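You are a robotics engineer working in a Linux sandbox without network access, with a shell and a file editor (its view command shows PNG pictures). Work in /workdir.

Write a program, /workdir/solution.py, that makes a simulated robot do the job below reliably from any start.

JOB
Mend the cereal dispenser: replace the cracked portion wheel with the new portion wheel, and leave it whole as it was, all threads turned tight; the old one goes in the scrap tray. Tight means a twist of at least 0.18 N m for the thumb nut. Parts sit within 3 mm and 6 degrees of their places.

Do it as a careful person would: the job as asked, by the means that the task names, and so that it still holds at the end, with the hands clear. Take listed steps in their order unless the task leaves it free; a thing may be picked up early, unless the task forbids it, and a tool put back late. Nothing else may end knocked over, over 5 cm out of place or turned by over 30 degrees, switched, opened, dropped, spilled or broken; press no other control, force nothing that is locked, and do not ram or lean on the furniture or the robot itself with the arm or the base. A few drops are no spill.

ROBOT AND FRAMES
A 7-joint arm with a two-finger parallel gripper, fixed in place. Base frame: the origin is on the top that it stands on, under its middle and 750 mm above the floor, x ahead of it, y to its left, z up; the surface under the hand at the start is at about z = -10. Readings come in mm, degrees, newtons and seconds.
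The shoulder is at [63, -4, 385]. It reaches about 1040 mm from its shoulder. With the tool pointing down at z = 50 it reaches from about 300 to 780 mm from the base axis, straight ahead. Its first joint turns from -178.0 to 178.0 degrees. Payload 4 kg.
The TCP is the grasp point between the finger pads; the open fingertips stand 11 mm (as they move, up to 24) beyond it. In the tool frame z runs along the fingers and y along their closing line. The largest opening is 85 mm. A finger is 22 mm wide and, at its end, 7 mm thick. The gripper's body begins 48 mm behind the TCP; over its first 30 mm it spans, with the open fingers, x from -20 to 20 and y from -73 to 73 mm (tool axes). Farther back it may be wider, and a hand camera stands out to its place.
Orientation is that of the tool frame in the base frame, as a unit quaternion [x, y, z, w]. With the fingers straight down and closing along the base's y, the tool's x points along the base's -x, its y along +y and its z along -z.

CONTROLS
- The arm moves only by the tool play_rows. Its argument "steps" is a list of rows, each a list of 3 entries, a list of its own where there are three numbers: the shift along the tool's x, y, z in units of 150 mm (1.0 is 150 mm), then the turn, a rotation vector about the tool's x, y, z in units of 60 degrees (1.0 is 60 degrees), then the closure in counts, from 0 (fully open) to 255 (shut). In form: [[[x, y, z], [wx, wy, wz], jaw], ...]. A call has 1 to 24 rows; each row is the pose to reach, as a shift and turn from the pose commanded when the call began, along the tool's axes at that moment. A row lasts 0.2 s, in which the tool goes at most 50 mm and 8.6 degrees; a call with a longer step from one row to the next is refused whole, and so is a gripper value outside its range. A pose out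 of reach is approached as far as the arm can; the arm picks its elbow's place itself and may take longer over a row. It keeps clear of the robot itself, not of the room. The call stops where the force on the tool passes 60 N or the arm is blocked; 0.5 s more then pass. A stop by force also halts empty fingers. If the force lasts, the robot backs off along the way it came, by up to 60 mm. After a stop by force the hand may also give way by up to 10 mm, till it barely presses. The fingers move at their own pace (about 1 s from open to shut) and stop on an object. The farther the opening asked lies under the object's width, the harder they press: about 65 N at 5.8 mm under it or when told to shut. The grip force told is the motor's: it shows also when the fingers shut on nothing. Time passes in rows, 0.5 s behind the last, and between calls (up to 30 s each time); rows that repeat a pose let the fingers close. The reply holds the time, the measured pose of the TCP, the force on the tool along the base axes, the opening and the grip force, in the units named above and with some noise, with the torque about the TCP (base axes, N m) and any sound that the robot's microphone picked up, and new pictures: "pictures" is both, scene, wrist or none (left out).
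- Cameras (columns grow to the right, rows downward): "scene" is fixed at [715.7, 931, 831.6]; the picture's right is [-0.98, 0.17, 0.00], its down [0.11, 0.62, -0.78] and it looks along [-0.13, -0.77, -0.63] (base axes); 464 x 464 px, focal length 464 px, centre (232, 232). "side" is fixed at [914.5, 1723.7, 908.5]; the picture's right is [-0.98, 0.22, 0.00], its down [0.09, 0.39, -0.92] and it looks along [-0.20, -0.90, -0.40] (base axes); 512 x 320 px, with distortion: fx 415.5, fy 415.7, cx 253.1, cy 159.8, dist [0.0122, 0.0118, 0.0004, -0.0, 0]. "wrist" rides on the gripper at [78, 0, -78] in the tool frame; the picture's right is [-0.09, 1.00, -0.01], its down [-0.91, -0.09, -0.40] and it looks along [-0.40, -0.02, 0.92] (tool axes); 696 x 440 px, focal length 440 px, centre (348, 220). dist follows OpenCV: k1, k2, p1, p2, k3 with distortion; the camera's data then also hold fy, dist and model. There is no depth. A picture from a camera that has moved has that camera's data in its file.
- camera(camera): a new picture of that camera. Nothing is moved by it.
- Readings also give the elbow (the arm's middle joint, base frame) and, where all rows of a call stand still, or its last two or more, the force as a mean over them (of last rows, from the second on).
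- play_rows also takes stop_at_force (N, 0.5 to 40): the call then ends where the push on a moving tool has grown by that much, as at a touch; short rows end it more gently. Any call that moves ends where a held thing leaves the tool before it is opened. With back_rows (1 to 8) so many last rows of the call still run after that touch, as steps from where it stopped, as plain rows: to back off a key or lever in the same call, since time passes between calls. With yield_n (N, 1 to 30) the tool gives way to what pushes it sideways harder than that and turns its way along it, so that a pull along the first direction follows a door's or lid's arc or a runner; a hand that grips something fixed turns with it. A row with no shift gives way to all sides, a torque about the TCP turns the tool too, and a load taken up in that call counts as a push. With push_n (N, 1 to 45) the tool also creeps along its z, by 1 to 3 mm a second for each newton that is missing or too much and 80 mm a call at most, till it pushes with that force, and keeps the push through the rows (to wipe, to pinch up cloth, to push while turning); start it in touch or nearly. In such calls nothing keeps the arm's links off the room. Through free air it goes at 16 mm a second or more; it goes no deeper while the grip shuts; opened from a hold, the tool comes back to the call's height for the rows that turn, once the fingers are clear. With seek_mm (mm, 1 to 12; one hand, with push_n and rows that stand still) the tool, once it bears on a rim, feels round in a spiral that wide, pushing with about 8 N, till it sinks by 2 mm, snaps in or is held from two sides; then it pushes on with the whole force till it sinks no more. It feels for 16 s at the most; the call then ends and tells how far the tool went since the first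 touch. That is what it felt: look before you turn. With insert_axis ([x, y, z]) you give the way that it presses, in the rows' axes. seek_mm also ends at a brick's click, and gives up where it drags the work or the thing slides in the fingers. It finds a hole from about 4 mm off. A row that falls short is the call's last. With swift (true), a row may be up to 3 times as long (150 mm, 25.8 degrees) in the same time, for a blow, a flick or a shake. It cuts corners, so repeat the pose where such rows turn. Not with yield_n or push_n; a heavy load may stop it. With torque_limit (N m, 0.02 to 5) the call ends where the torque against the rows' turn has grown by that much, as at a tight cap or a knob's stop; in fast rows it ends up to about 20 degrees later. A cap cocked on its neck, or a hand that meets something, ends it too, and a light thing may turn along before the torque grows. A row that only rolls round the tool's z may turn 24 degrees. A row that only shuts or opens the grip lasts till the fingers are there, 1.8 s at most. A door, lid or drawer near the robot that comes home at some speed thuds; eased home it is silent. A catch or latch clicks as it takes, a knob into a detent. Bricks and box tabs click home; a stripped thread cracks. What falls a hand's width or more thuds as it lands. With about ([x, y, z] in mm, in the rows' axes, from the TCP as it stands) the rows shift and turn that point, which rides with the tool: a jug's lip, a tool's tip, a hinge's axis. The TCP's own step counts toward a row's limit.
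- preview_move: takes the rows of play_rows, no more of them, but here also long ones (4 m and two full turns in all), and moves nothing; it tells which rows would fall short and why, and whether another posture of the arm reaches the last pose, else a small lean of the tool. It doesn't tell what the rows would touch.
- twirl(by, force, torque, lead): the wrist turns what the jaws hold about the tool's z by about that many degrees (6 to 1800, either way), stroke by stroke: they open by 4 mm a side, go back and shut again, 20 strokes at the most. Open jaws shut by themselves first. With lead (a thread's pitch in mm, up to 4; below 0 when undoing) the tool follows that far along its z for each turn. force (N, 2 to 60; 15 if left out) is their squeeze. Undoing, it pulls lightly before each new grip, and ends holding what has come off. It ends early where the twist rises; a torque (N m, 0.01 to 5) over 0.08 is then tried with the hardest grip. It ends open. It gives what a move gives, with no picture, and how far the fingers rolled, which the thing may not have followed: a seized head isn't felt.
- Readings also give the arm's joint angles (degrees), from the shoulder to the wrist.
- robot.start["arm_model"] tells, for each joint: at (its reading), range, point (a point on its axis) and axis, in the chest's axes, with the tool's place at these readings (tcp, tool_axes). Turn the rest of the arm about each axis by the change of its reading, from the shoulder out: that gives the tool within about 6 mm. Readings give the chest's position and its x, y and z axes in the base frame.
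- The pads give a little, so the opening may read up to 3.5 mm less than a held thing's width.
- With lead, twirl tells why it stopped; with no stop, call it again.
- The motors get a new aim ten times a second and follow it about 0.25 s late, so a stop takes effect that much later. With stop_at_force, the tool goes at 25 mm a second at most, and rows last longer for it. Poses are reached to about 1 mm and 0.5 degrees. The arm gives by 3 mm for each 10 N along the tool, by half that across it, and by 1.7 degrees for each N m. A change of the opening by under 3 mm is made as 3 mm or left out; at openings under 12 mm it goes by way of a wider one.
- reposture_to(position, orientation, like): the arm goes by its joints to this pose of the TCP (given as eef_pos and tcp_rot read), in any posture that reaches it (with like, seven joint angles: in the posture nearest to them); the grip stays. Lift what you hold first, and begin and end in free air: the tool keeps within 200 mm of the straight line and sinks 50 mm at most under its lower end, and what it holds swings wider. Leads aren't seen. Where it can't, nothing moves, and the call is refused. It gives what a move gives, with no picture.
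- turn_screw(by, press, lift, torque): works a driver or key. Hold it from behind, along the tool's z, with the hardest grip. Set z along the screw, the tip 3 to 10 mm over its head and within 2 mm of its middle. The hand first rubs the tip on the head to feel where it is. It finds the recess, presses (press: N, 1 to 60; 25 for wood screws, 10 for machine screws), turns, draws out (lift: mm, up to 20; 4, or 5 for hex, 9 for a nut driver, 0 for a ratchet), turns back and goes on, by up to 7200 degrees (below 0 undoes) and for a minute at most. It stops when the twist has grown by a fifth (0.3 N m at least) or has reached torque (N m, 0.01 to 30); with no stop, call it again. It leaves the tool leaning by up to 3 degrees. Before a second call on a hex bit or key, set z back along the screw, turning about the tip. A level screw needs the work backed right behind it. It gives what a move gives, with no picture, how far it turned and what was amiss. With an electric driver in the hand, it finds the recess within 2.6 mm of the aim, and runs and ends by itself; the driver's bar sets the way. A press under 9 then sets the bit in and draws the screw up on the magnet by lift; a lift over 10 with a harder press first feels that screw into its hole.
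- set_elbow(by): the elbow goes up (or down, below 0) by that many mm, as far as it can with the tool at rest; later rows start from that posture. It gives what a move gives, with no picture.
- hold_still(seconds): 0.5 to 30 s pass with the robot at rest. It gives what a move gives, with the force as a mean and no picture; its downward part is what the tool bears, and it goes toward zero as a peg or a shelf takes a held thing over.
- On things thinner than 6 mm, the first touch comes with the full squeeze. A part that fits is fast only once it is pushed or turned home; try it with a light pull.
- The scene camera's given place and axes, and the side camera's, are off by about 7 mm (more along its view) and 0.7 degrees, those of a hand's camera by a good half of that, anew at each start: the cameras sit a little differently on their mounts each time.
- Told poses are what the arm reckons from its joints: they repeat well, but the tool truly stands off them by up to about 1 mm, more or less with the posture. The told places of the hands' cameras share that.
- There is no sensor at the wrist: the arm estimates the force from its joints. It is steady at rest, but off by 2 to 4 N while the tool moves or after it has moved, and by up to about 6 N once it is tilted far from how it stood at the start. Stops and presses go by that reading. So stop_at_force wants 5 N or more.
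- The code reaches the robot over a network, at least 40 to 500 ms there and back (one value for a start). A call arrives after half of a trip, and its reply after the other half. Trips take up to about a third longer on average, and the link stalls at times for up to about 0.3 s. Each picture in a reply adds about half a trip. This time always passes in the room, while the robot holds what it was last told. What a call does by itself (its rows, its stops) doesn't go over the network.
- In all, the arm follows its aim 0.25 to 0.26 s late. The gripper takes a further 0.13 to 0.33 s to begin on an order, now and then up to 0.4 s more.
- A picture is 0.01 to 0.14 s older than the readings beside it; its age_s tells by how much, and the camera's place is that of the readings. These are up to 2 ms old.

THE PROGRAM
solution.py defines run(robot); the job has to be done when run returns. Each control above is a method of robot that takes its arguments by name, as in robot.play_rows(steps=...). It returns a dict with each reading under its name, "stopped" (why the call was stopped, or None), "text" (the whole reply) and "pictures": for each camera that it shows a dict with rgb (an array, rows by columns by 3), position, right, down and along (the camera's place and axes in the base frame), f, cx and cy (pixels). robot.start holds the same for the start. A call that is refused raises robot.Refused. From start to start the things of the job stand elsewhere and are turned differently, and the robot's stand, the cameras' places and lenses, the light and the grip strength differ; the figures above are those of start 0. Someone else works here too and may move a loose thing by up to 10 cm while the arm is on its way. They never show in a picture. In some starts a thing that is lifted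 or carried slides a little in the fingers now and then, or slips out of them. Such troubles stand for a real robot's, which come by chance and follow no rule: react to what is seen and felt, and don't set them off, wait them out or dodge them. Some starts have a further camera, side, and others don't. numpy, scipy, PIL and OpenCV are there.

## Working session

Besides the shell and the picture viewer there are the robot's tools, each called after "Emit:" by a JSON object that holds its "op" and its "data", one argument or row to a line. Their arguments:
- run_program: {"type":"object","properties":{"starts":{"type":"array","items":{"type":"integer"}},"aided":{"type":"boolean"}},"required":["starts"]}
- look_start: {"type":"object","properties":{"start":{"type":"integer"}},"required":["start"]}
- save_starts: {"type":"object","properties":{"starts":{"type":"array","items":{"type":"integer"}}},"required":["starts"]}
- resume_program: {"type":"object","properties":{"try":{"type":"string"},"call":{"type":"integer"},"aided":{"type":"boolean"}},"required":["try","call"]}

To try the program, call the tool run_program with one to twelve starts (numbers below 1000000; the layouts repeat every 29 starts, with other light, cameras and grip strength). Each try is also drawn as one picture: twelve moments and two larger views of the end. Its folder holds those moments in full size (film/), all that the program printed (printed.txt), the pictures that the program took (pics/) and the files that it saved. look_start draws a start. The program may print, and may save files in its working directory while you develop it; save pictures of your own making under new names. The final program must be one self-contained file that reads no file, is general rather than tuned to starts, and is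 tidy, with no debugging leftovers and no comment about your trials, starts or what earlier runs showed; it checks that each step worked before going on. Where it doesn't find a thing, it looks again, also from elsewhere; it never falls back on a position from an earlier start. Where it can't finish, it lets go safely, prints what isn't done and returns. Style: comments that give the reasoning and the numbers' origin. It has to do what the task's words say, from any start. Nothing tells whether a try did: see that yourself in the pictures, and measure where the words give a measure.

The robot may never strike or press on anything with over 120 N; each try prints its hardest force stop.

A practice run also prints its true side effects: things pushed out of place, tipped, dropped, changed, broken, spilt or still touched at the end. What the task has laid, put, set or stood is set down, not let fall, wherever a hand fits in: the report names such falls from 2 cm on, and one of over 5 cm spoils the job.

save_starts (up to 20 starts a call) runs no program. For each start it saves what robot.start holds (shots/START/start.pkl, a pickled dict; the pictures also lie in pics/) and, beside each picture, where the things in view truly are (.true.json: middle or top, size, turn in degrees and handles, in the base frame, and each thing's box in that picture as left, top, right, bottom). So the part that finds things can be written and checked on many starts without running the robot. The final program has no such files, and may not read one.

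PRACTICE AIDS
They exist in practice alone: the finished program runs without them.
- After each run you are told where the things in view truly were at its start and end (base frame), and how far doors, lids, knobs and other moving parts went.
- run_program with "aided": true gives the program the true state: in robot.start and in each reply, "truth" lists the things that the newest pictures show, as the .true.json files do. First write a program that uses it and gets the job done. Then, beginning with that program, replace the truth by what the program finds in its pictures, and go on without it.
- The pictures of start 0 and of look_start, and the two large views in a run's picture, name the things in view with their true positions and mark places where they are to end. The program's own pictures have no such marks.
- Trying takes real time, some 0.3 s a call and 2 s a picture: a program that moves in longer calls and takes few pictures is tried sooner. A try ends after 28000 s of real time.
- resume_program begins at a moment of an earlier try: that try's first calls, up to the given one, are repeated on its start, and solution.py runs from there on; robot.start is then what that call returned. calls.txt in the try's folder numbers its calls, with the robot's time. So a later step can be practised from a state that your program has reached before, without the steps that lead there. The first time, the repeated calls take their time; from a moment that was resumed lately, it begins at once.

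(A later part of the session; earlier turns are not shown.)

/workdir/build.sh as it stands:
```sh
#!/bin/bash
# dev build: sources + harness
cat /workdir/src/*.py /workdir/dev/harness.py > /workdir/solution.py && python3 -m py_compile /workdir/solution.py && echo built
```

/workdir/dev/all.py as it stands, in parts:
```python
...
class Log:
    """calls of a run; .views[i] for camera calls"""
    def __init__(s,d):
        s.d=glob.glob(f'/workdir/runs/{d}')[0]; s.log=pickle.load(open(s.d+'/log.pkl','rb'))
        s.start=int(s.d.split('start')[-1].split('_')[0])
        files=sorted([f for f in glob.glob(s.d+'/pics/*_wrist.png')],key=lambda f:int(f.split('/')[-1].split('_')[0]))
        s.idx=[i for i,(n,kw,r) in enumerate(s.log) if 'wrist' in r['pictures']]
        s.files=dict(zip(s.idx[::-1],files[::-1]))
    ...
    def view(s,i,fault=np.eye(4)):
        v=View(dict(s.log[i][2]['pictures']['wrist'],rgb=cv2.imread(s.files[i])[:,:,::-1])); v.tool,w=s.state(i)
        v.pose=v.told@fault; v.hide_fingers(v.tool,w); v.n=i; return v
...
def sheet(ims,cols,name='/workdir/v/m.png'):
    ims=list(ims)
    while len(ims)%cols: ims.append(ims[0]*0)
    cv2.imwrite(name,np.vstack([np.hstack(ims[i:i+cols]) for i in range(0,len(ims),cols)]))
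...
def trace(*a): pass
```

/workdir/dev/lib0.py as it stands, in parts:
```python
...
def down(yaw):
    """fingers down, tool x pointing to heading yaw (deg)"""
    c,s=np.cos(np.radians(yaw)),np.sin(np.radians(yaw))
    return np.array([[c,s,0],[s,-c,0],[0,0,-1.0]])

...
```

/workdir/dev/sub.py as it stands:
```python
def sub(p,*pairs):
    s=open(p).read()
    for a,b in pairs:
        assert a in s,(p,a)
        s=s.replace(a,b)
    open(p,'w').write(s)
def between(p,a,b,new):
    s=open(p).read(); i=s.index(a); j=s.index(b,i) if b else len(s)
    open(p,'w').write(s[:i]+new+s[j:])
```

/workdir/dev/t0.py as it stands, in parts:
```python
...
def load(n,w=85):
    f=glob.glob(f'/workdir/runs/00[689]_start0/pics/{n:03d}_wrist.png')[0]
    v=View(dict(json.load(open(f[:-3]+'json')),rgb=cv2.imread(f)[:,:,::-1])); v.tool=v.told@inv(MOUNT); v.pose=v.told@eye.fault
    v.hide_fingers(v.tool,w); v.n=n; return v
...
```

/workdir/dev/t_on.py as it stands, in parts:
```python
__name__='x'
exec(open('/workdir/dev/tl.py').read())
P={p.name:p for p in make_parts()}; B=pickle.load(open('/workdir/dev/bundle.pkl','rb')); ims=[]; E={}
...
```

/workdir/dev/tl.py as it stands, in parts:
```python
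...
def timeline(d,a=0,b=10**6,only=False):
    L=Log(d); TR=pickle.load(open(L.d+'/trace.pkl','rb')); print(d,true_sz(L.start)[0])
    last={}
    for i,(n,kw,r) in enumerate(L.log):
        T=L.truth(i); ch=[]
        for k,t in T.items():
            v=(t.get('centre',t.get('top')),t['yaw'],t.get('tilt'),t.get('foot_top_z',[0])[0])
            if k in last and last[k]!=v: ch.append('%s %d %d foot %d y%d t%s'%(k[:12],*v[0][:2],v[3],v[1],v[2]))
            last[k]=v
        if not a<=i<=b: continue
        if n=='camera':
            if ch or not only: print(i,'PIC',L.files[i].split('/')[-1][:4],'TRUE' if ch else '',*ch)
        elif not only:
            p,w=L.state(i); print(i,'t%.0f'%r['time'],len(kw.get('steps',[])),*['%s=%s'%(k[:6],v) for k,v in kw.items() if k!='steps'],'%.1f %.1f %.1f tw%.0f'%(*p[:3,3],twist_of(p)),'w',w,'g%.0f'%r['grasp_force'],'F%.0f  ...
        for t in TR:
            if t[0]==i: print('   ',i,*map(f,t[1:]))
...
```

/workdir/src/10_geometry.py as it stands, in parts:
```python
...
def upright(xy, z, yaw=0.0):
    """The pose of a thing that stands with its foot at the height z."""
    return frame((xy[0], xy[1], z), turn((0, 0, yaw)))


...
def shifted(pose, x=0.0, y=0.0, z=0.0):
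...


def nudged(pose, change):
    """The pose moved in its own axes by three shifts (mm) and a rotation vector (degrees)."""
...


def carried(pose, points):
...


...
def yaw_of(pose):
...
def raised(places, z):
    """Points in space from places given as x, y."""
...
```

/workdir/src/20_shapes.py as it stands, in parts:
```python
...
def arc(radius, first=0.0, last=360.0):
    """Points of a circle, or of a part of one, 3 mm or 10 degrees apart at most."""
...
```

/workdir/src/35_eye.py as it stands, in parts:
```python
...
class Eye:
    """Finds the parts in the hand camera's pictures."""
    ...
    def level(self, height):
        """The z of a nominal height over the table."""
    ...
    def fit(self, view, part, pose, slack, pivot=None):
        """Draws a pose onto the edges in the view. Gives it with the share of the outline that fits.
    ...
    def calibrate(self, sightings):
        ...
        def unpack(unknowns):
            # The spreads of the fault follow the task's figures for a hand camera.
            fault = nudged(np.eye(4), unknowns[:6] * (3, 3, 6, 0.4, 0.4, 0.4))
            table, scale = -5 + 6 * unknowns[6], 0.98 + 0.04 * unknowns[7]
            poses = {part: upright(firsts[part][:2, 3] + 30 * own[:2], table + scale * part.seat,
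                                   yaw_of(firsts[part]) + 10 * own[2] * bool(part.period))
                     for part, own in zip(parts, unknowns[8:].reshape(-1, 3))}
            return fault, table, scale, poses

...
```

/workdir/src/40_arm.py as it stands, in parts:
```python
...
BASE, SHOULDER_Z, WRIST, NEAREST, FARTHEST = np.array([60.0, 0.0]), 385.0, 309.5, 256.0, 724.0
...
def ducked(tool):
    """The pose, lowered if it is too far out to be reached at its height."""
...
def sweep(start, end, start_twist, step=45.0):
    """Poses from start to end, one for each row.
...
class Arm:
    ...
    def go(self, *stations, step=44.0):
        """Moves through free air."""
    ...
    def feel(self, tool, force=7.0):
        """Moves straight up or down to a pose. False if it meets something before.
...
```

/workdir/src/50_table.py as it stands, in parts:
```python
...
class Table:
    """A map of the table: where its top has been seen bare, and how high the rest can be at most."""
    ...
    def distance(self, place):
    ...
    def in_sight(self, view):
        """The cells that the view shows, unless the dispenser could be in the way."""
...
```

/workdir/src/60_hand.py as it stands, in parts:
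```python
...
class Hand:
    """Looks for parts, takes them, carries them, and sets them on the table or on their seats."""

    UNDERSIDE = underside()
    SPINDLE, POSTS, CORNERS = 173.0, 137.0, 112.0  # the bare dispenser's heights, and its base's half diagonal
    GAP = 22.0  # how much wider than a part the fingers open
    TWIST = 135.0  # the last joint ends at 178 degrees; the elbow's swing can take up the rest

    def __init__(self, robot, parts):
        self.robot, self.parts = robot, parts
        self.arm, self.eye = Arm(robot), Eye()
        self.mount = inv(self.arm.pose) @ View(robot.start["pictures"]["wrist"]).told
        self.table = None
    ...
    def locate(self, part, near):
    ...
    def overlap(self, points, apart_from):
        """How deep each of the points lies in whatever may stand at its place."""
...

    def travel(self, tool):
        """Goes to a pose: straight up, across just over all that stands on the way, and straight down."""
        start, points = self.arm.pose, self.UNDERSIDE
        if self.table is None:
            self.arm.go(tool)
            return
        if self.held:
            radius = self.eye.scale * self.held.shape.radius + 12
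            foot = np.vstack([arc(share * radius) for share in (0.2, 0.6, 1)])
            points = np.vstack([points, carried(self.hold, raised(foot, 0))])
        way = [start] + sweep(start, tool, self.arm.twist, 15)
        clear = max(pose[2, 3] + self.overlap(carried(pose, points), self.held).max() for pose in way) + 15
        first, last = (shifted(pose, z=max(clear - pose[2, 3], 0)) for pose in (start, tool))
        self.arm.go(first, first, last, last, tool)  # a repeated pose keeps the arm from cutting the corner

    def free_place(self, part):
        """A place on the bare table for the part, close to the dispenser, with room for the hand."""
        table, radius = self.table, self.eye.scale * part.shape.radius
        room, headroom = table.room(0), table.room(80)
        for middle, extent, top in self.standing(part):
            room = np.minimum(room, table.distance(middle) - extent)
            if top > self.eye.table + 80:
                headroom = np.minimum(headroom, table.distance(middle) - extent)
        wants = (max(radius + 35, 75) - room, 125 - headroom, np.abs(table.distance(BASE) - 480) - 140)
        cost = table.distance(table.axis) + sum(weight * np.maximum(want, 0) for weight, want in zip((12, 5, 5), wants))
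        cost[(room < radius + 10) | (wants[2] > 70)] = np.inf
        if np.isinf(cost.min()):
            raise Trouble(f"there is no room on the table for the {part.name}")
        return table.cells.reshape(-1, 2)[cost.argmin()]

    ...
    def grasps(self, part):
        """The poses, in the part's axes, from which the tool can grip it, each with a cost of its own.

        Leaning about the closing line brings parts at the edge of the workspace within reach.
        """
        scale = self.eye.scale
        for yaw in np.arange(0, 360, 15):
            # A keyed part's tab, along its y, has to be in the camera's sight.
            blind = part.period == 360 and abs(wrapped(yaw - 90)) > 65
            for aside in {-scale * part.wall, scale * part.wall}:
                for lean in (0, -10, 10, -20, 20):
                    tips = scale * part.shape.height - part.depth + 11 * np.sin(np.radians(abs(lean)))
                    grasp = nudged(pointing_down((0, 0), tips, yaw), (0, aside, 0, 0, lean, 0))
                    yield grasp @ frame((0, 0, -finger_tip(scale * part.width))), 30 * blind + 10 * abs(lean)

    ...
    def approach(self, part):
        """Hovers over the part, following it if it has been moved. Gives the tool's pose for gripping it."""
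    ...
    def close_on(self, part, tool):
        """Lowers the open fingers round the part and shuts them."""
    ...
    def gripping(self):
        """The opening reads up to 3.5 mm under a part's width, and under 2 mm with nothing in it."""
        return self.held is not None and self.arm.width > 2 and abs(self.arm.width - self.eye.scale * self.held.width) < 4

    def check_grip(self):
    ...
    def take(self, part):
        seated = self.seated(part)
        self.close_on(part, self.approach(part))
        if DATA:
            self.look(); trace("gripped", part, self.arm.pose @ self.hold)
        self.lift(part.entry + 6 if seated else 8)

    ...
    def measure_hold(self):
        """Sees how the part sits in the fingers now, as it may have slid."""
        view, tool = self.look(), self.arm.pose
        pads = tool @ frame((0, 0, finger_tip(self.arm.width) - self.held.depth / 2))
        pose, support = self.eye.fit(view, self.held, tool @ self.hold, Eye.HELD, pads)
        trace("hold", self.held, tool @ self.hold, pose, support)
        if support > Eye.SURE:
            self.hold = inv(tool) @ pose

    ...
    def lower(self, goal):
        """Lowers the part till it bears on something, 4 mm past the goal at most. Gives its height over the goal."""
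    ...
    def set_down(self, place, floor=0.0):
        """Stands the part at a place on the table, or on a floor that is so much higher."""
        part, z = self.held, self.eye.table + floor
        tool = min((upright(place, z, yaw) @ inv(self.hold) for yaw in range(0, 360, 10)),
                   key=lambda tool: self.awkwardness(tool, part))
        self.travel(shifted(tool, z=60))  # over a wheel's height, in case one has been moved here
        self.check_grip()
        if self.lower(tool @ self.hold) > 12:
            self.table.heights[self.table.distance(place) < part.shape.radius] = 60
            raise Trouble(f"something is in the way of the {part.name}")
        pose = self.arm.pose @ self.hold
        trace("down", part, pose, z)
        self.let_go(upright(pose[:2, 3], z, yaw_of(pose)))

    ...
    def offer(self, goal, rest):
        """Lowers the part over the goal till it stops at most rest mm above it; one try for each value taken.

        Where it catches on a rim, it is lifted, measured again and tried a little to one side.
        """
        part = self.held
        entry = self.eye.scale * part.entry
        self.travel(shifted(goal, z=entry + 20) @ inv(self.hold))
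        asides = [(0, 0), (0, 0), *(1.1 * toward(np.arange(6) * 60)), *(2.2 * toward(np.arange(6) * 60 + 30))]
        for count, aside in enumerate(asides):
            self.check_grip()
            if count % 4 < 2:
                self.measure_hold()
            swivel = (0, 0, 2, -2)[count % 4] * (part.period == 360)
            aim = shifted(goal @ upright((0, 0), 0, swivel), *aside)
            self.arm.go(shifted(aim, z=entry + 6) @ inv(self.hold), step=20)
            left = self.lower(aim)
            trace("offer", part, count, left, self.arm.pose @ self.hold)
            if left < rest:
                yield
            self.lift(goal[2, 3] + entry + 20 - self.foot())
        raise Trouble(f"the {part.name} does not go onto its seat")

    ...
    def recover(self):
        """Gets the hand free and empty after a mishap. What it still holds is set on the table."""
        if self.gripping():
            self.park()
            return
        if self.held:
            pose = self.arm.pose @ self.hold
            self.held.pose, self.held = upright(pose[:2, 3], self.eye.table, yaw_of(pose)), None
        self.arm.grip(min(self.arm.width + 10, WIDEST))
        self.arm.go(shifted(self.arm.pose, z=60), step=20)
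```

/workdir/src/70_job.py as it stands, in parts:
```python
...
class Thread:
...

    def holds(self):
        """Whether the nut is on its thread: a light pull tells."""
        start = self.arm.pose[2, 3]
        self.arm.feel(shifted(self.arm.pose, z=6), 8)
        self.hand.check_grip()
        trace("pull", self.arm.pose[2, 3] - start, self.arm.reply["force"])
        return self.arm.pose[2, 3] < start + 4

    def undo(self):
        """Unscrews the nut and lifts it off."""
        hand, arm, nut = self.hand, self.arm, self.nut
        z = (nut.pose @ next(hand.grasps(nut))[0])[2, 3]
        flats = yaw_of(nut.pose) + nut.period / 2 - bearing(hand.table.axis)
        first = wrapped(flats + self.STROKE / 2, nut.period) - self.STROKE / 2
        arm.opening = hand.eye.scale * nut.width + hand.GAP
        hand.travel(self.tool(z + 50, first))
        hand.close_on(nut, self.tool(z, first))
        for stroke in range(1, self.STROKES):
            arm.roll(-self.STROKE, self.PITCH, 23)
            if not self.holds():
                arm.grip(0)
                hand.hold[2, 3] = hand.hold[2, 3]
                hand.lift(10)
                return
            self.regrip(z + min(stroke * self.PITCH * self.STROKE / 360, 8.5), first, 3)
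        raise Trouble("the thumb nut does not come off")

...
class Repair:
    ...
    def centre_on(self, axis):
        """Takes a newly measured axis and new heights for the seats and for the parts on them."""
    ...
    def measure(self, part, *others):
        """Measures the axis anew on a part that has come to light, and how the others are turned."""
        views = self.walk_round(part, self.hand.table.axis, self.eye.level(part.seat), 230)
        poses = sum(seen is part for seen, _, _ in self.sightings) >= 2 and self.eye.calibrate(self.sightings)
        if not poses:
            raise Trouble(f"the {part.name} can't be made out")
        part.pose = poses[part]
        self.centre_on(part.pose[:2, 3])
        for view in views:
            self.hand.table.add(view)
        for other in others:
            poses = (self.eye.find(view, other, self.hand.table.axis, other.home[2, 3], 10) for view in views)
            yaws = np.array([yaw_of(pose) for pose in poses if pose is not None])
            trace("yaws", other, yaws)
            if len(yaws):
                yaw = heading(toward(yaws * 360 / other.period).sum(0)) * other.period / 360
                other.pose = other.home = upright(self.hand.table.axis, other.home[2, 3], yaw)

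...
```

```bash
cd /workdir && python3 - <<'E'
exec(open('dev/sub.py').read())
between('src/60_hand.py','    def travel(self','    def free_place','''    def travel(self, tool):
        """Goes to a pose: straight up, across over all that stands on the way, and straight down.

        Below the height that is known to be clear, the hand feels its way.
        """
        start, points = self.arm.pose, self.UNDERSIDE
        if self.table is None:
            self.arm.go(tool)
            return
        if self.held:  # the part may slide down as far as the fingertips
            radius = self.eye.scale * self.held.shape.radius + 12
            foot = np.vstack([arc(share * radius) for share in (0.1, 0.4, 0.7, 1)])
            points = np.vstack([points, carried(self.hold, raised(foot, -self.held.depth))])
        way = [start] + sweep(start, tool, self.arm.twist, 15)
        clear = [pose[2, 3] + self.overlap(carried(pose, points), self.held).max() for pose in way]

        def above(pose, z):
            return shifted(pose, z=max(z - pose[2, 3], 0))
        first, last, low = above(start, max(clear) + 12), above(tool, max(clear) + 12), above(tool, clear[-1] + 3)
        self.arm.go(first, first, last, last, low)  # a repeated pose keeps the arm from cutting the corner
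        if low[2, 3] > tool[2, 3] and not (self.arm.feel(tool) or self.arm.feel(tool)):
            trace("met", tool, self.arm.pose)

''')
sub('src/60_hand.py',
("173.0, 137.0, 112.0","173.0, 126.0, 112.0"),
('''        for yaw in np.arange(0, 360, 15):
''','''        for yaw in np.arange(22.5, 360, 45) if part.period == 45 else np.arange(0, 360, 15):
'''),
("return self.held is not None and self.arm.width > 2 and abs(self.arm.width - self.eye.scale * self.held.width) < 4",
"""return (self.held is not None and self.arm.reply["grasp_force"] > 4 and self.arm.width > 2
                and abs(self.arm.width - self.eye.scale * self.held.width) < 4)"""),
('''        pose, support = self.eye.fit(view, self.held, tool @ self.hold, Eye.HELD, pads)
''','''        guesses = [nudged(pads, (0, 0, slide, 0, swivel, 0)) @ inv(pads) @ tool @ self.hold
                   for slide in range(0, self.held.depth, 6) for swivel in (0, -12, 12)]
        fits = [self.eye.fit(view, self.held, guess, Eye.HELD, pads) for guess in guesses]
        best = max(support for _, support in fits)
        pose, support = next(fit for fit in fits if fit[1] > best - 0.08)  # the least change that fits as well
'''),
('''        if self.lower(tool @ self.hold) > 12:
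''','''        if self.lower(tool @ self.hold) > 5:
            self.measure_hold()
        if self.foot() > z + 10:
'''),
('''            if left < rest:
                yield
''','''            if left > rest and count % 4 == 1:
                self.measure_hold()
            if self.foot() < goal[2, 3] + rest:
                yield
'''),
('''            pose = self.arm.pose @ self.hold
            self.held.pose, self.held = upright(pose[:2, 3], self.eye.table, yaw_of(pose)), None
''','''            self.held.pose, self.held = None, None
'''),
('''        seated = self.seated(part)
        self.close_on(part, self.approach(part))
''','''        if part.pose is None:
            self.locate(part, self.arm.pose[:2, 3])
        tool = self.approach(part)
        seated = self.seated(part)
        self.close_on(part, tool)
'''),
('''        self.arm.go(shifted(self.arm.pose, z=60), step=20)
''','''        self.arm.feel(ducked(shifted(self.arm.pose, z=50)), 25)
'''))
between('src/70_job.py','    def holds(self','    def undo','''    def holds(self):
        """Whether the nut is on its thread.

        The arm gives by 0.3 mm for each newton, so aiming 5 mm higher pulls with 16 N if it is.
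        """
        arm = self.arm
        arm.go(shifted(arm.pose, z=5 + 0.3 * arm.reply["force"][2]), step=3)
        self.hand.check_grip()
        trace("pull", arm.reply["force"])
        return arm.reply["force"][2] < -8

''')
sub('src/70_job.py',
("                hand.hold[2, 3] = hand.hold[2, 3]\n",""),
("self.centre_on(part.pose[:2, 3])","self.centre_on(poses.get(self.cup, poses[self.lid])[:2, 3])"),
("z = (nut.pose @ next(hand.grasps(nut))[0])[2, 3]","z = (nut.home @ next(hand.grasps(nut))[0])[2, 3]"))
sub('src/35_eye.py',("(3, 3, 6, 0.4, 0.4, 0.4)","(3.5, 3.5, 8, 0.35, 0.35, 0.35)"))
E
./build.sh
```

```text
built
```

Emit:
{"op": "run_program", "data": {
  "starts": [36,37,38,39,40,41,42,43],
  "aided": true
}}

```text
start 36: the program ran to its end; ended at 643 s after 333 calls; force stops 0; side effects: none; picture: runs/018_start36/film.png
truly, at the start (base frame, mm): portion wheel middle [504.0, 339.0, 20.0], turned -179.0 degrees; baffle plate middle [271.0, 312.0, 121.0], turned 30.0 degrees; cereal stirrer middle [285.0, 309.0, 148.0], turned 30.0 degrees; cereal hopper middle [276.0, 304.0, 171.0], turned 30.0 degrees; hopper lid middle [276.0, 304.0, 236.0], turned 30.0 degrees; thumb nut middle [276.0, 304.0, 166.0], turned 30.0 degrees; cracked portion wheel middle [276.0, 304.0, 111.0], turned 30.0 degrees; scrap top [469.0, 565.0, -2.0], turned 24.0 degrees; leaflet middle [-98.0, 388.0, 119.0], turned 40.0 degrees
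truly, at the end (base frame, mm): portion wheel middle [276.0, 305.0, 111.0], turned 151.0 degrees; baffle plate middle [272.0, 313.0, 121.0], turned 30.0 degrees; cereal stirrer middle [285.0, 310.0, 148.0], turned 31.0 degrees; cereal hopper middle [276.0, 305.0, 171.0], turned 32.0 degrees; hopper lid middle [275.0, 305.0, 236.0], turned 30.0 degrees; thumb nut middle [276.0, 304.0, 166.0], turned 159.0 degrees; cracked portion wheel middle [470.0, 564.0, 25.0], turned 11.0 degrees; scrap top [469.0, 565.0, -2.0], turned 24.0 degrees; leaflet middle [-98.0, 388.0, 119.0], turned 40.0 degrees
real 584 s, cpu 13, calls 333

start 37: the program ran to its end; ended at 306 s after 141 calls; force stops 0; side effects: cd baffle is still touched; picture: runs/018_start37/film.png
truly, at the start (base frame, mm): portion wheel middle [289.0, 38.0, 24.0], turned -139.0 degrees; baffle plate middle [494.0, 260.0, 126.0], turned -123.0 degrees; cereal stirrer middle [481.0, 256.0, 152.0], turned -123.0 degrees; cereal hopper middle [486.0, 264.0, 176.0], turned -123.0 degrees; hopper lid middle [486.0, 264.0, 241.0], turned -123.0 degrees; thumb nut middle [486.0, 264.0, 171.0], turned -123.0 degrees; cracked portion wheel middle [486.0, 264.0, 116.0], turned -123.0 degrees; scrap top [494.0, -59.0, 2.0], turned -93.0 degrees
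truly, at the end (base frame, mm): portion wheel middle [289.0, 38.0, 24.0], turned -139.0 degrees; baffle plate middle [494.0, 260.0, 158.0], turned -123.0 degrees; cereal stirrer middle [430.0, -239.0, 8.0], turned 179.0 degrees; cereal hopper middle [324.0, 470.0, 54.0], turned -103.0 degrees; hopper lid middle [255.0, 320.0, 15.0], turned -93.0 degrees; thumb nut middle [671.0, 32.0, 6.0], turned 136.0 degrees; cracked portion wheel middle [486.0, 264.0, 116.0], turned -123.0 degrees; leaflet middle [827.0, 281.0, 124.0], turned -111.0 degrees; scrap tray middle [494.0, -59.0, 13.0], turned -93.0 degrees
there is no room on the table for the baffle plate; beginning again with the baffle plate
CRASH ^^
  File "solution.py", line 1038, in recover
    self.park()
    ~~~~~~~~~^^
  File "solution.py", line 1000, in park
    self.set_down(self.free_place(self.held))
                  ~~~~~~~~~~~~~~~^^^^^^^^^^^
  File "solution.py", line 871, in free_place
    raise Trouble(f"there is no room on the table for the {part.name}")
<run_path>.Trouble: there is no room on the table for the baffle plate

real 269 s, cpu 7, calls 141

start 38: the program ran to its end; ended at 639 s after 333 calls; force stops 0; side effects: none; picture: runs/018_start38/film.png
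truly, at the start (base frame, mm): portion wheel middle [328.0, 49.0, 19.0], turned 46.0 degrees; baffle plate middle [470.0, 208.0, 113.0], turned -130.0 degrees; cereal stirrer middle [458.0, 206.0, 138.0], turned -130.0 degrees; cereal hopper middle [464.0, 213.0, 159.0], turned -130.0 degrees; hopper lid middle [464.0, 213.0, 220.0], turned -130.0 degrees; thumb nut middle [464.0, 213.0, 155.0], turned -130.0 degrees; cracked portion wheel middle [464.0, 213.0, 104.0], turned -130.0 degrees; scrap top [373.0, -134.0, -1.0], turned -124.0 degrees
truly, at the end (base frame, mm): portion wheel middle [465.0, 213.0, 104.0], turned -4.0 degrees; baffle plate middle [471.0, 208.0, 113.0], turned -130.0 degrees; cereal stirrer middle [458.0, 206.0, 138.0], turned -129.0 degrees; cereal hopper middle [465.0, 214.0, 159.0], turned -130.0 degrees; hopper lid middle [465.0, 213.0, 220.0], turned -130.0 degrees; thumb nut middle [464.0, 213.0, 155.0], turned -28.0 degrees; cracked portion wheel middle [374.0, -134.0, 23.0], turned 94.0 degrees; scrap top [373.0, -134.0, -1.0], turned -124.0 degrees
real 573 s, cpu 12, calls 333

start 39: the program ran to its end; ended at 191 s after 89 calls; force stops 0; side effects: cd nut is still touched; picture: runs/018_start39/film.png
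truly, at the start (base frame, mm): portion wheel middle [400.0, 62.0, 23.0], turned -95.0 degrees; baffle plate middle [573.0, 111.0, 122.0], turned -145.0 degrees; cereal stirrer middle [560.0, 113.0, 148.0], turned -145.0 degrees; cereal hopper middle [568.0, 118.0, 171.0], turned -145.0 degrees; hopper lid middle [568.0, 118.0, 234.0], turned -145.0 degrees; thumb nut middle [568.0, 118.0, 166.0], turned -145.0 degrees; cracked portion wheel middle [568.0, 118.0, 112.0], turned -145.0 degrees; scrap top [436.0, -149.0, 1.0], turned -158.0 degrees
truly, at the end (base frame, mm): portion wheel middle [400.0, 62.0, 23.0], turned -95.0 degrees; baffle plate middle [572.0, 111.0, 122.0], turned -145.0 degrees; cereal stirrer middle [560.0, 113.0, 148.0], turned -145.0 degrees; cereal hopper middle [355.0, 219.0, 52.0], turned -126.0 degrees; hopper lid middle [477.0, 336.0, 14.0], turned -125.0 degrees; thumb nut middle [568.0, 118.0, 170.0], turned -174.0 degrees; cracked portion wheel middle [568.0, 118.0, 112.0], turned -145.0 degrees; scrap top [436.0, -149.0, 1.0], turned -158.0 degrees; scrap tray middle [436.0, -149.0, 13.0], turned -158.0 degrees; leaflet middle [994.0, 70.0, 127.0], turned -134.0 degrees
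   [77] t=168 STOP stopped in row 3: the held thing left the tool; the commanded pose is now the measured one
the arm did not arrive: stopped in row 3: the held thing left the tool; the commanded pose; beginning again with the thumb nut
the thumb nut does not come free; beginning again with the thumb nut
   [89] t=191 STOP stopped in row 7: the arm was blocked; the commanded pose is now the measured one
CRASH elf.arm.go(first, first, last, last, low)  # a repeated pose keeps the arm from cutting the corner
    ~~~~~~~~~~~^^^^^^^^^^^^^^^^^^^^^^^^^^^^^^^
  File "solution.py", line 614, in go
    raise Trouble("the arm did not arrive: " + (self.reply["stopped"] or "out of reach"))
<run_path>.Trouble: the arm did not arrive: stopped in row 7: the arm was blocked; the commanded pose is now the measured one

real 176 s, cpu 7, calls 89

start 40: the program ran to its end; ended at 424 s after 204 calls; force stops 0; side effects: none; picture: runs/018_start40/film.png
truly, at the start (base frame, mm): portion wheel middle [556.0, -212.0, 22.0], turned 178.0 degrees; baffle plate middle [476.0, -37.0, 118.0], turned -34.0 degrees; cereal stirrer middle [479.0, -49.0, 144.0], turned -34.0 degrees; cereal hopper middle [471.0, -44.0, 166.0], turned -34.0 degrees; hopper lid middle [471.0, -44.0, 228.0], turned -34.0 degrees; thumb nut middle [471.0, -44.0, 161.0], turned -34.0 degrees; cracked portion wheel middle [471.0, -44.0, 109.0], turned -34.0 degrees; scrap top [750.0, -94.0, 1.0], turned -22.0 degrees; leaflet middle [351.0, 338.0, 127.0], turned -30.0 degrees
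truly, at the end (base frame, mm): portion wheel middle [472.0, -43.0, 109.0], turned -154.0 degrees; baffle plate middle [309.0, 103.0, 7.0], turned 176.0 degrees; cereal stirrer middle [601.0, -363.0, 7.0], turned -59.0 degrees; cereal hopper middle [650.0, 105.0, 50.0], turned -6.0 degrees; hopper lid middle [386.0, -260.0, 13.0], turned -74.0 degrees; thumb nut middle [500.0, -345.0, 5.0], turned -105.0 degrees; cracked portion wheel middle [751.0, -96.0, 26.0], turned -39.0 degrees; scrap top [750.0, -94.0, 1.0], turned -22.0 degrees; leaflet middle [351.0, 338.0, 127.0], turned -30.0 degrees
the baffle plate is not between the fingers; beginning again with the baffle plate
   [187] out of reach, approached as far as the arm can: row 1 (row 1: joint 6, 7 at its end (1 is at the shoulder); short by 13.0 mm and 7.0 degrees)
the arm did not arrive: out of reach; beginning again with the baffle plate
   [196] out of reach, approached as far as the arm can: row 8 (row 8: joint 6, 7 at its end (1 is at the shoulder); short by 1.0 mm and 3.0 degrees)
the arm did not arrive: out of reach; beginning again with the baffle plate
   [198] out of reach, approached as far as the arm can: row 12 (row 12: joint 6, 7 at its end (1 is at the shoulder); short by 5.0 mm and 0.0 degrees)
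   [199] out of reach, approached as far as the arm can: row 3 (row 3: joint 6, 7 at its end (1 is at the shoulder); short by 36.0 mm and 6.0 degrees)
the arm did not arrive: out of reach; beginning again with the baffle plate
   [201] out of reach, approached as far as the arm can: row 7 (row 7: joint 6, 7 at its end (1 is at the shoulder); short by 5.0 mm and 0.0 degrees)
   [202] out of reach, approached as far as the arm can: row 3 (row 3: joint 6, 7 at its end (1 is at the shoulder); short by 31.0 mm and 5.0 degrees)
the arm did not arrive: out of reach; beginning again with the baffle plate
   [204] out of reach, approached as far as the arm can: row 5 (row 5: joint 6, 7 at its end (1 is at the shoulder); short by 5.0 mm and 0.0 degrees)
CRASH y", line 1311, in run
    _run(TAP)
    ~~~~^^^^^
  File "solution.py", line 1281, in run
    Repair(robot).work()
    ~~~~~~~~~~~~~~~~~~^^
  File "solution.py", line 1274, in work
    self.bring(part, hand.seat)
    ~~~~~~~~~~^^^^^^^^^^^^^^^^^
  File "solution.py", line 1256, in bring
    raise Trouble(f"the {part.name} could not be moved")
<run_path>.Trouble: the baffle plate could not be moved

real 353 s, cpu 11, calls 204

start 41: the program ran to its end; ended at 122 s after 60 calls; force stops 0; side effects: none; picture: runs/018_start41/film.png
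truly, at the start (base frame, mm): portion wheel middle [458.0, 218.0, 17.0], turned 60.0 degrees; baffle plate middle [604.0, 324.0, 117.0], turned -129.0 degrees; cereal stirrer middle [591.0, 322.0, 143.0], turned -129.0 degrees; cereal hopper middle [598.0, 330.0, 166.0], turned -129.0 degrees; hopper lid middle [598.0, 330.0, 230.0], turned -129.0 degrees; thumb nut middle [598.0, 330.0, 161.0], turned -129.0 degrees; cracked portion wheel middle [598.0, 330.0, 107.0], turned -129.0 degrees; scrap top [621.0, -3.0, -5.0], turned -159.0 degrees
truly, at the end (base frame, mm): portion wheel middle [458.0, 218.0, 17.0], turned 60.0 degrees; baffle plate middle [604.0, 323.0, 117.0], turned -129.0 degrees; cereal stirrer middle [591.0, 321.0, 143.0], turned -129.0 degrees; cereal hopper middle [415.0, 65.0, 46.0], turned -159.0 degrees; hopper lid middle [365.0, 371.0, 8.0], turned -109.0 degrees; thumb nut middle [598.0, 330.0, 162.0], turned 79.0 degrees; cracked portion wheel middle [598.0, 329.0, 107.0], turned -129.0 degrees; scrap top [621.0, -3.0, -5.0], turned -159.0 degrees
   [59] t=120 STOP stopped in row 9: the arm was blocked; the commanded pose is now the measured one
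the arm did not arrive: stopped in row 9: the arm was blocked; the commanded pose is now t; beginning again with the thumb nut
   [60] t=122 STOP stopped in row 7: the held thing left the tool; the commanded pose is now the measured one
CRASH o(first, first, last, last, low)  # a repeated pose keeps the arm from cutting the corner
    ~~~~~~~~~~~^^^^^^^^^^^^^^^^^^^^^^^^^^^^^^^
  File "solution.py", line 614, in go
    raise Trouble("the arm did not arrive: " + (self.reply["stopped"] or "out of reach"))
<run_path>.Trouble: the arm did not arrive: stopped in row 7: the held thing left the tool; the commanded pose is now the measured one

real 114 s, cpu 7, calls 60

start 42: the program ran to its end; ended at 128 s after 60 calls; force stops 0; side effects: cd nut is still touched; picture: runs/018_start42/film.png
truly, at the start (base frame, mm): portion wheel middle [224.0, 444.0, 19.0], turned -116.0 degrees; baffle plate middle [198.0, 632.0, 119.0], turned -85.0 degrees; cereal stirrer middle [190.0, 621.0, 145.0], turned -85.0 degrees; cereal hopper middle [189.0, 631.0, 168.0], turned -85.0 degrees; hopper lid middle [189.0, 631.0, 232.0], turned -85.0 degrees; thumb nut middle [189.0, 631.0, 163.0], turned -85.0 degrees; cracked portion wheel middle [189.0, 631.0, 109.0], turned -85.0 degrees; scrap top [462.0, 374.0, -3.0], turned -69.0 degrees
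truly, at the end (base frame, mm): portion wheel middle [224.0, 444.0, 19.0], turned -116.0 degrees; baffle plate middle [197.0, 633.0, 119.0], turned -85.0 degrees; cereal stirrer middle [190.0, 621.0, 145.0], turned -85.0 degrees; cereal hopper middle [55.0, 437.0, 48.0], turned -76.0 degrees; hopper lid middle [-39.0, 575.0, 10.0], turned -65.0 degrees; thumb nut middle [189.0, 631.0, 164.0], turned 137.0 degrees; cracked portion wheel middle [189.0, 631.0, 109.0], turned -85.0 degrees; scrap top [462.0, 374.0, -3.0], turned -69.0 degrees; scrap tray middle [462.0, 374.0, 8.0], turned -69.0 degrees
   [59] t=126 STOP stopped in row 7: the arm was blocked; the commanded pose is now the measured one
the arm did not arrive: stopped in row 7: the arm was blocked; the commanded pose is now t; beginning again with the thumb nut
   [60] t=128 STOP stopped in row 7: the arm was blocked; the commanded pose is now the measured one
CRASH elf.arm.go(first, first, last, last, low)  # a repeated pose keeps the arm from cutting the corner
    ~~~~~~~~~~~^^^^^^^^^^^^^^^^^^^^^^^^^^^^^^^
  File "solution.py", line 614, in go
    raise Trouble("the arm did not arrive: " + (self.reply["stopped"] or "out of reach"))
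<run_path>.Trouble: the arm did not arrive: stopped in row 7: the arm was blocked; the commanded pose is now the measured one

real 115 s, cpu 6, calls 60

start 43: the program ran to its end; ended at 158 s after 78 calls; force stops 2, the hardest at 69 N; side effects: cd nut is still touched; picture: runs/018_start43/film.png
truly, at the start (base frame, mm): portion wheel middle [311.0, 150.0, 19.0], turned 58.0 degrees; baffle plate middle [489.0, 285.0, 117.0], turned -133.0 degrees; cereal stirrer middle [477.0, 284.0, 142.0], turned -133.0 degrees; cereal hopper middle [483.0, 291.0, 164.0], turned -133.0 degrees; hopper lid middle [483.0, 291.0, 227.0], turned -133.0 degrees; thumb nut middle [483.0, 291.0, 160.0], turned -133.0 degrees; cracked portion wheel middle [483.0, 291.0, 107.0], turned -133.0 degrees; scrap top [367.0, -99.0, -2.0], turned -154.0 degrees
truly, at the end (base frame, mm): portion wheel middle [311.0, 150.0, 19.0], turned 58.0 degrees; baffle plate middle [489.0, 284.0, 117.0], turned -134.0 degrees; cereal stirrer middle [477.0, 284.0, 142.0], turned -133.0 degrees; cereal hopper middle [615.0, 97.0, 48.0], turned 166.0 degrees; hopper lid middle [305.0, 440.0, 11.0], turned -108.0 degrees; thumb nut middle [483.0, 291.0, 163.0], turned -140.0 degrees; cracked portion wheel middle [483.0, 291.0, 107.0], turned -133.0 degrees; scrap top [367.0, -99.0, -2.0], turned -154.0 degrees; leaflet middle [850.0, 367.0, 128.0], turned -128.0 degrees; scrap tray middle [367.0, -99.0, 10.0], turned -154.0 degrees
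   [77] t=156 STOP stopped in row 4: the force on the tool passed its limit at 69 N (the readings are from af
the arm did not arrive: stopped in row 4: the force on the tool passed its limit at 69 N (; beginning again with the thumb nut
   [78] t=158 STOP stopped in row 4: the force on the tool passed its limit at 67 N (the readings are from af
CRASH  the arm from cutting the corner
    ~~~~~~~~~~~^^^^^^^^^^^^^^^^^^^^^^^^^^^^^^^
  File "solution.py", line 614, in go
    raise Trouble("the arm did not arrive: " + (self.reply["stopped"] or "out of reach"))
<run_path>.Trouble: the arm did not arrive: stopped in row 4: the force on the tool passed its limit at 67 N (the readings are from after the stop); the commanded pose is now the measured one

real 153 s, cpu 6, calls 78
```

```bash
cd /workdir && python3 dev/tl.py 018_start41 52 60 | cut -c1-150; python3 dev/tl.py 018_start42 54 58 | cut -c1-150;  python3 dev/tl.py 018_start39 54 76 | cut -c1-150; python3 dev/tl.py 018_start36 -t | grep -E "pull|stroke|tighten|offer|hold|seated" | cut -c1-130
```

```text
018_start41 [ 1.   -9.01]
52 t106 3 597.7 329.3 197.5 tw-137 w 54.0 g0 F-1 -0 1 Tz -0.1 
53 t108 5 stop_a=7.0 597.7 329.1 179.7 tw-137 w 54.0 g0 F-1 0 1 Tz -0.1 
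54 t110 1 597.8 329.1 179.6 tw-137 w 31.6 g54 F-1 0 1 Tz -0.14 
55 t114 12 597.4 329.6 180.3 tw133 w 31.6 g54 F-2 1 1 Tz 0.0  thumb nut 598 330 foot 154 y141 t0
56 t116 3 597.5 329.6 180.4 tw133 w 31.6 g53 F0 2 -7 Tz 0.05 
    56 pull [0.5, 2.5, -7.0]
57 t116 1 597.5 329.6 180.4 tw133 w 31.6 g54 F1 2 -7 Tz 0.03 
58 t118 3 stop_a=25 597.5 329.6 180.4 tw133 w 31.6 g54 F5 6 -21 Tz 0.03 
59 t120 22 590.7 340.0 186.5 tw92 w 31.6 g54 F-4 -0 1 Tz -0.05 row 9: the arm was blocked; t thumb nut 598 330 foot 154 y98 t0
    59 trouble the arm did not arrive: stopped in row 9: the arm was blocked; the commanded pose is now the measured one
60 t122 17 535.6 415.1 226.8 tw60 w 0.0 g41 F-2 0 0 Tz -0.25 row 7: the held thing left th thumb nut 598 330 foot 154 y79 t0
018_start42 [ 1.   -7.01]
54 t115 1 188.9 631.2 182.0 tw-140 w 31.6 g89 F-1 -3 1 Tz -0.06 
55 t120 12 189.2 631.0 182.8 tw130 w 31.6 g89 F-2 2 0 Tz -0.06  thumb nut 189 631 foot 156 y-174 t0
56 t121 3 189.2 631.1 182.8 tw130 w 31.6 g89 F-2 -0 -6 Tz -0.06  thumb nut 189 631 foot 156 y-175 t0
    56 pull [-1.7, -0.2, -6.2]
57 t122 1 189.2 631.1 182.8 tw130 w 31.6 g89 F-2 -0 -6 Tz -0.07 
58 t124 3 stop_a=25 189.3 631.1 182.9 tw130 w 31.6 g89 F-1 6 -18 Tz -0.09 
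018_start39 [ 0.99 -2.79]
54 t113 1 568.0 118.3 185.2 tw-137 w 31.5 g41 F-1 1 -1 Tz -0.06 
55 t118 12 568.1 119.2 186.6 tw132 w 31.5 g41 F-2 4 2 Tz -0.07  thumb nut 568 118 foot 159 y124 t0
56 t119 3 568.2 119.1 186.6 tw132 w 31.5 g41 F1 5 -9 Tz -0.08 
    56 pull [1.4, 5.4, -9.3]
57 t121 1 568.2 119.1 186.6 tw132 w 42.0 g0 F0 3 0 Tz -0.2 
58 t126 12 568.1 119.0 191.6 tw-138 w 42.0 g0 F0 1 -0 Tz 0.01 
59 t127 2 568.3 118.0 185.5 tw-138 w 42.0 g0 F1 2 -0 Tz -0.14 
60 t129 1 567.9 118.4 185.5 tw-138 w 31.5 g18 F-2 2 0 Tz -0.21 
61 t133 12 568.2 118.9 186.8 tw133 w 31.5 g18 F-3 6 0 Tz -0.13  thumb nut 568 118 foot 160 y34 t0
62 t134 3 568.2 118.9 186.9 tw133 w 31.5 g19 F-0 7 -8 Tz -0.09  thumb nut 568 118 foot 160 y33 t0
    62 pull [-0.4, 7.2, -8.5]
63 t137 1 568.4 118.7 186.8 tw133 w 41.2 g0 F1 2 -2 Tz -0.1  thumb nut 568 118 foot 160 y34 t0
64 t141 12 568.4 118.3 191.3 tw-138 w 41.2 g0 F1 2 0 Tz -0.14 
65 t142 2 568.7 118.5 186.3 tw-137 w 41.2 g0 F-1 2 -0 Tz 0.02 
66 t144 1 568.2 118.8 186.6 tw-137 w 31.5 g18 F0 4 0 Tz 0.09 
67 t148 12 568.7 118.6 188.2 tw133 w 31.2 g19 F-1 6 0 Tz 0.02  thumb nut 568 118 foot 161 y-56 t0
68 t150 3 568.7 118.6 188.2 tw133 w 31.2 g18 F2 7 -8 Tz 0.01 
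    68 pull [1.5, 7.1, -8.5]
69 t152 1 568.8 118.5 188.2 tw134 w 41.2 g0 F1 2 -1 Tz -0.13 
70 t156 12 569.1 118.4 192.8 tw-137 w 41.2 g0 F-1 0 -1 Tz -0.09 
71 t157 2 567.2 117.8 186.3 tw-136 w 41.2 g0 F-0 2 -0 Tz -0.02 
72 t159 1 567.6 117.6 186.6 tw-136 w 31.2 g19 F-0 2 -0 Tz -0.03 
73 t163 12 567.5 119.2 188.3 tw134 w 31.2 g19 F-1 4 1 Tz -0.07  thumb nut 568 118 foot 162 y-146 t0
74 t165 3 567.5 119.1 188.4 tw134 w 31.2 g19 F3 6 -7 Tz -0.06 
    74 pull [3.1, 6.1, -7.3]
75 t166 1 567.5 119.2 188.5 tw134 w 31.2 g40 F4 7 -9 Tz -0.07 
76 t167 3 stop_a=25 567.6 119.2 188.5 tw134 w 31.2 g40 F9 9 -26 Tz -0.07 
    55 pull [1.9, 0.6, -14.7]
    61 pull [3.2, 3.8, -11.5]
    67 pull [-0.5, 0.1, -12.8]
    73 pull [2.1, 1.7, -12.4]
    79 pull [-4.8, 3.2, -12.9]
    85 pull [-0.6, 3.9, -12.2]
    91 pull [0.1, 2.6, -14.0]
    97 pull [1.3, 2.3, -11.4]
    103 pull [0.4, 3.1, -12.4]
    109 pull [2.0, -1.2, -1.7]
    180 hold new wheel (275.9 304.5 188.3 y-29.9 t0.4) (275.7 304.7 188.9 y-29.7 t0.5) 0.995
    182 offer new wheel 0 0.78 (275.7 304.6 85.5 y-29.7 t0.2)
    187 seated new wheel (275.6 304.3 84.7 y-29.9 t0.0) (275.5 304.9 84.6 y-28.3 t0.1) 0.891
    197 hold baffle plate (275.8 304.4 156.5 y30.1 t0.5) (276.4 305.0 157.8 y30.2 t0.4) 0.848
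    199 offer baffle plate 0 0.435 (275.6 305.1 111.5 y30.3 t0.1)
    204 seated baffle plate (275.6 304.3 111.0 y30.3 t0.0) (275.7 305.5 111.1 y30.3 t0.1) 0.837
    213 hold stirrer (275.1 304.6 188.3 y30.5 t0.1) (275.3 304.4 189.1 y30.7 t0.2) 0.98
    215 offer stirrer 0 0.497 (276.2 304.5 137.8 y30.1 t0.4)
    220 seated stirrer (275.6 304.3 137.3 y30.4 t0.0) (276.0 304.7 137.6 y30.8 t0.3) 0.922
    230 hold thumb nut (275.9 304.2 188.2 y-147.5 t0.5) (275.6 304.0 184.9 y-148.6 t0.9) 1
    233 offer thumb nut 0 9.55 (275.3 304.3 167.4 y-147.8 t0.3)
    236 pull [3.4, 0.5, -15.1]
    241 stroke True 540 [0.2, 0.12, 0.08] [3.4, -2.6, 0.9] 32
    246 stroke True 811 [-0.18, 0.32, 0.14] [2.5, -2.5, 0.4] 32
    251 stroke True 1.08e+03 [0.18, 0.57, 0.03] [6.0, -0.1, -0.4] 32
    256 stroke True 1.35e+03 [-0.19, 0.48, 0.13] [6.7, -5.9, -2.7] 32
    261 stroke True 1.62e+03 [0.21, 0.1, 0.07] [4.5, -3.2, -0.7] 32
    266 stroke True 1.89e+03 [0.19, 0.01, 0.14] [0.9, -2.6, -0.9] 32
    271 stroke True 2.16e+03 [-0.12, 0.26, 0.01] [4.4, -5.2, -1.6] 32
    276 stroke True 2.43e+03 [0.1, 0.13, 0.18] [3.9, -2.0, -2.1] 32
    281 stroke False 2.53e+03 [0.24, 0.26, -0.03] [3.5, -0.5, -1.8] 33.1
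    286 tighten 0 -14.2 -14.2 32
    287 tighten -0.03 -15.1 -15.1 32
    288 tighten 0.01 -16.8 -16.8 32
    289 tighten 0.04 -17.7 -17.7 32
    290 tighten 0.02 -18.9 -18.9 32
    291 tighten -0.01 -20.2 -20.2 32
    292 tighten -0.07 -21.3 -21.3 32
    293 tighten -0.1 -22.6 -22.6 32
    294 tighten 0.42 -22.9 -22.9 32
    295 tighten 0.64 -23.2 -23.2 32
    300 seated thumb nut (275.6 304.3 157.9 y-14.5 t0.0) (275.6 304.0 157.8 y-20.8 t1.0) 0.912
    310 hold hopper (275.9 304.8 143.9 y-0.4 t0.1) (276.5 304.5 142.1 y-0.4 t0.4) 0.808
    312 offer hopper 0 -0.0865 (275.8 305.3 115.0 y0.0 t0.2)
    317 seated hopper (275.6 304.3 115.1 y0.0 t0.0) (275.9 305.0 115.5 y0.0 t0.1) 0.524
    326 hold lid (276.4 305.1 246.0 y-0.3 t0.1) (276.5 305.0 246.4 y-0.3 t0.2) 0.86
    328 offer lid 0 0.59 (275.9 305.1 218.8 y0.1 t0.1)
    333 seated lid (275.6 304.3 218.2 y0.0 t0.0) (275.2 304.6 218.5 y-0.0 t0.1) 0.752
```

```bash
cd /workdir && python3 dev/tl.py 018_start40 176 197 | cut -c1-170; python3 - <<'E'
import pickle,glob
L=pickle.load(open('/workdir/runs/018_start40/log.pkl','rb'))
for i in range(176,200): 
    if 'joint angles' in L[i][2] and i%2: print(i,L[i][2]['joint angles'],L[i][2]['elbow'])
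print([ (j['range']) for j in L[0][2]['arm_model']['joints']] if 'joints' in L[0][2]['arm_model'] else L[0][2]['arm_model'])
E
cat > dev/maps.py <<'E'
__name__='x'
exec(open('/workdir/dev/tl.py').read())
ims=[]
for d in sorted(sum([glob.glob('/workdir/runs/'+a+'*') for a in sys.argv[1:]],[])):
    L=Log(d.split('/')[-1]); TR=pickle.load(open(L.d+'/trace.pkl','rb'))
    s=[t for t in TR if t[1]=='survey'][0]; c=[t for t in TR if t[1]=='centre'][0]
    vs=[L.view(i,c[5]) for i in L.idx if 0<i<=s[0]]; T=Table(c[4],c[2],vs)
    st=np.array([np.where(T.in_sight(v)[...,None],v.level(v.rgb,T.cells,T.z),np.nan) for v in vs]); im=np.nan_to_num(np.nanmean(st,0))[:,:,::-1]*1.3
    b=T.heights==0; im[b]=im[b]*.7+(0,70,0); b=(T.heights>0)&(T.heights<=80); im[b]=im[b]*.7+(90,0,0)
    im[np.abs(np.abs(T.distance(BASE)-480)-210)<3]=255
    ims.append(cv2.resize(np.clip(im,0,255).astype(np.uint8)[::-1][20:320,120:360],None,fx=1.7,fy=1.7)); cv2.putText(ims[-1],str(L.start),(5,15),0,.5,(0,255,255))
sheet(ims,4)
E
python3 -W ignore dev/maps.py 018
```

```text
018_start40 [ 0.96 -2.99]
176 t362 12 stop_a=25 316.6 108.8 76.7 tw107 w 10.0 g0 F-1 -0 -2 Tz -0.22 
177 t365 12 267.0 193.3 318.3 tw70 w 10.0 g0 F-2 -1 2 Tz -0.19 
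178 PIC 214_ 
179 t372 19 269.8 26.0 80.3 tw33 w 58.8 g0 F3 -1 -0 Tz -0.47 
180 PIC 216_ 
181 t374 3 267.1 27.5 46.2 tw32 w 58.8 g0 F-1 -1 1 Tz 0.01 
182 t375 5 stop_a=7.0 268.1 27.3 28.4 tw33 w 58.8 g0 F0 -2 2 Tz -0.26 
183 t377 1 268.0 27.3 28.6 tw33 w 37.2 g46 F0 -1 3 Tz -0.22 
184 PIC 220_ 
    184 gripped baffle plate (264.6 24.4 -3.6 y100.0 t0.1)
185 t378 2 stop_a=25 267.8 27.3 36.1 tw33 w 37.2 g46 F-1 -1 -0 Tz -0.1  baffle plate 256 23 foot 4 y100 t0
186 t384 22 449.0 -35.8 220.2 tw-74 w 37.2 g46 F-1 0 -0 Tz -0.13  baffle plate 452 -24 foot 185 y-19 t2
187 t385 5 449.2 -37.1 220.0 tw-74 w 37.2 g46 F-2 0 -0 Tz -0.13  baffle plate 452 -25 foot 185 y-20 t2
    187 trouble the arm did not arrive: out of reach
188 t390 22 345.3 90.7 233.5 tw56 w 37.2 g46 F-0 -2 -0 Tz -0.22  baffle plate 341 83 foot 189 y134 t8
189 t393 12 308.3 113.5 88.8 tw95 w 37.2 g46 F-1 0 0 Tz -0.2  baffle plate 310 102 foot 53 y176 t2
190 t397 15 stop_a=7.0 308.1 113.4 28.9 tw95 w 37.2 g46 F-3 -2 -0 Tz -0.08 row 15: the force on the tool baffle plate 309 102 foot -3 y176 t0
    190 down baffle plate (310.3 109.4 -3.3 y179.9 t0.1) -3.35
191 t399 1 307.9 114.4 28.7 tw96 w 37.2 g0 F-3 -3 0 Tz -0.08  baffle plate 309 103 foot -3 y176 t0
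192 t400 1 307.9 114.5 28.8 tw96 w 40.0 g0 F-3 -2 1 Tz -0.05 
193 t401 1 307.9 114.5 28.8 tw96 w 59.2 g0 F-3 -2 1 Tz -0.05 
194 t403 4 307.5 114.6 81.3 tw96 w 59.2 g0 F-1 -2 0 Tz -0.46 
195 t408 22 309.6 111.1 237.1 tw-36 w 59.2 g0 F-1 1 3 Tz -0.14 
196 t410 18 309.8 109.0 237.2 tw-94 w 59.2 g0 F-2 -2 1 Tz -0.25 
    196 trouble the arm did not arrive: out of reach
197 t411 1 309.5 109.9 237.5 tw-94 w 69.2 g0 F-2 -2 1 Tz -0.21 
177 [-24.1, 19.9, -83.1, 119.5, 23.2, 60.2, 42.3] [180.9, -66.0, 782.9]
179 [3.1, 43.0, -13.8, 142.0, 71.3, 14.6, -45.8] [346.0, 10.0, 693.0]
181 [7.8, 49.9, -8.0, 142.0, 104.0, 10.9, -78.5] [379.0, 37.9, 656.1]
183 [3.5, 54.5, -13.5, 141.2, 110.4, 16.6, -84.7] [401.2, 15.0, 629.9]
185 [4.8, 52.6, -11.8, 141.5, 107.7, 14.5, -82.1] [392.9, 23.0, 640.9]
187 [33.0, 82.7, 113.7, 113.2, 105.8, -117.0, -175.5] [419.0, 215.9, 432.1]
189 [83.7, 70.3, 77.8, 141.1, 94.6, -57.1, -5.8] [114.1, 395.2, 520.9]
191 [81.5, 79.5, 68.6, 140.1, 80.5, -58.3, -1.2] [131.1, 409.0, 456.0]
193 [81.8, 79.5, 68.5, 140.0, 80.6, -57.9, -1.7] [128.9, 409.2, 456.0]
195 [80.1, 74.9, 122.1, 133.1, 123.5, -97.2, -131.2] [145.0, 399.0, 489.1]
197 [68.3, 87.4, 134.8, 133.1, 125.2, -117.4, -175.5] [230.1, 385.0, 400.1]
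199 [68.4, 81.9, 138.1, 129.3, 130.2, -117.2, -175.5] [228.9, 381.9, 440.0]
{'at': [-40.52, 25.58, -81.33, 91.77, 25.38, 84.65, 137.54], 'range': [[-175.0, 175.0], [-126.0, 126.0], [-175.0, 175.0], [2.0, 145.0], [-175.0, 175.0], [-117.0, 117.0], [-175.0, 175.0]], 'point': [[60.0, 0.0, -128.3], [56.5, -4.1, 0.0], [121.4, -68.0, 189.8], [186.8, -122.6, 382.3], [336.3, 21.8, 365.6], [414.1, 93.1, 355.8], [414.0, 93.3, 188.3]], 'axis': [[0.0, 0.0, 1.0], [0.6497, 0.7602, 0.0], [-0.3283, 0.2806, -0.902], [-0.5799, 0.6939, 0.4269], [-0.7352, -0.6715, 0.0929], [-0.6744, 0.7384, 0.0002], [-0.0002, -0.0004, 1.0]], 'slides': [False, False, False, False, False, False, False], 'tcp': [414.0, 93.3, 46.3], 'tool_axes': [[-1.0, 0.0009, -0.0002], [0.0009, 1.0, 0.0004], [0.0002, 0.0004, -1.0]]}
```

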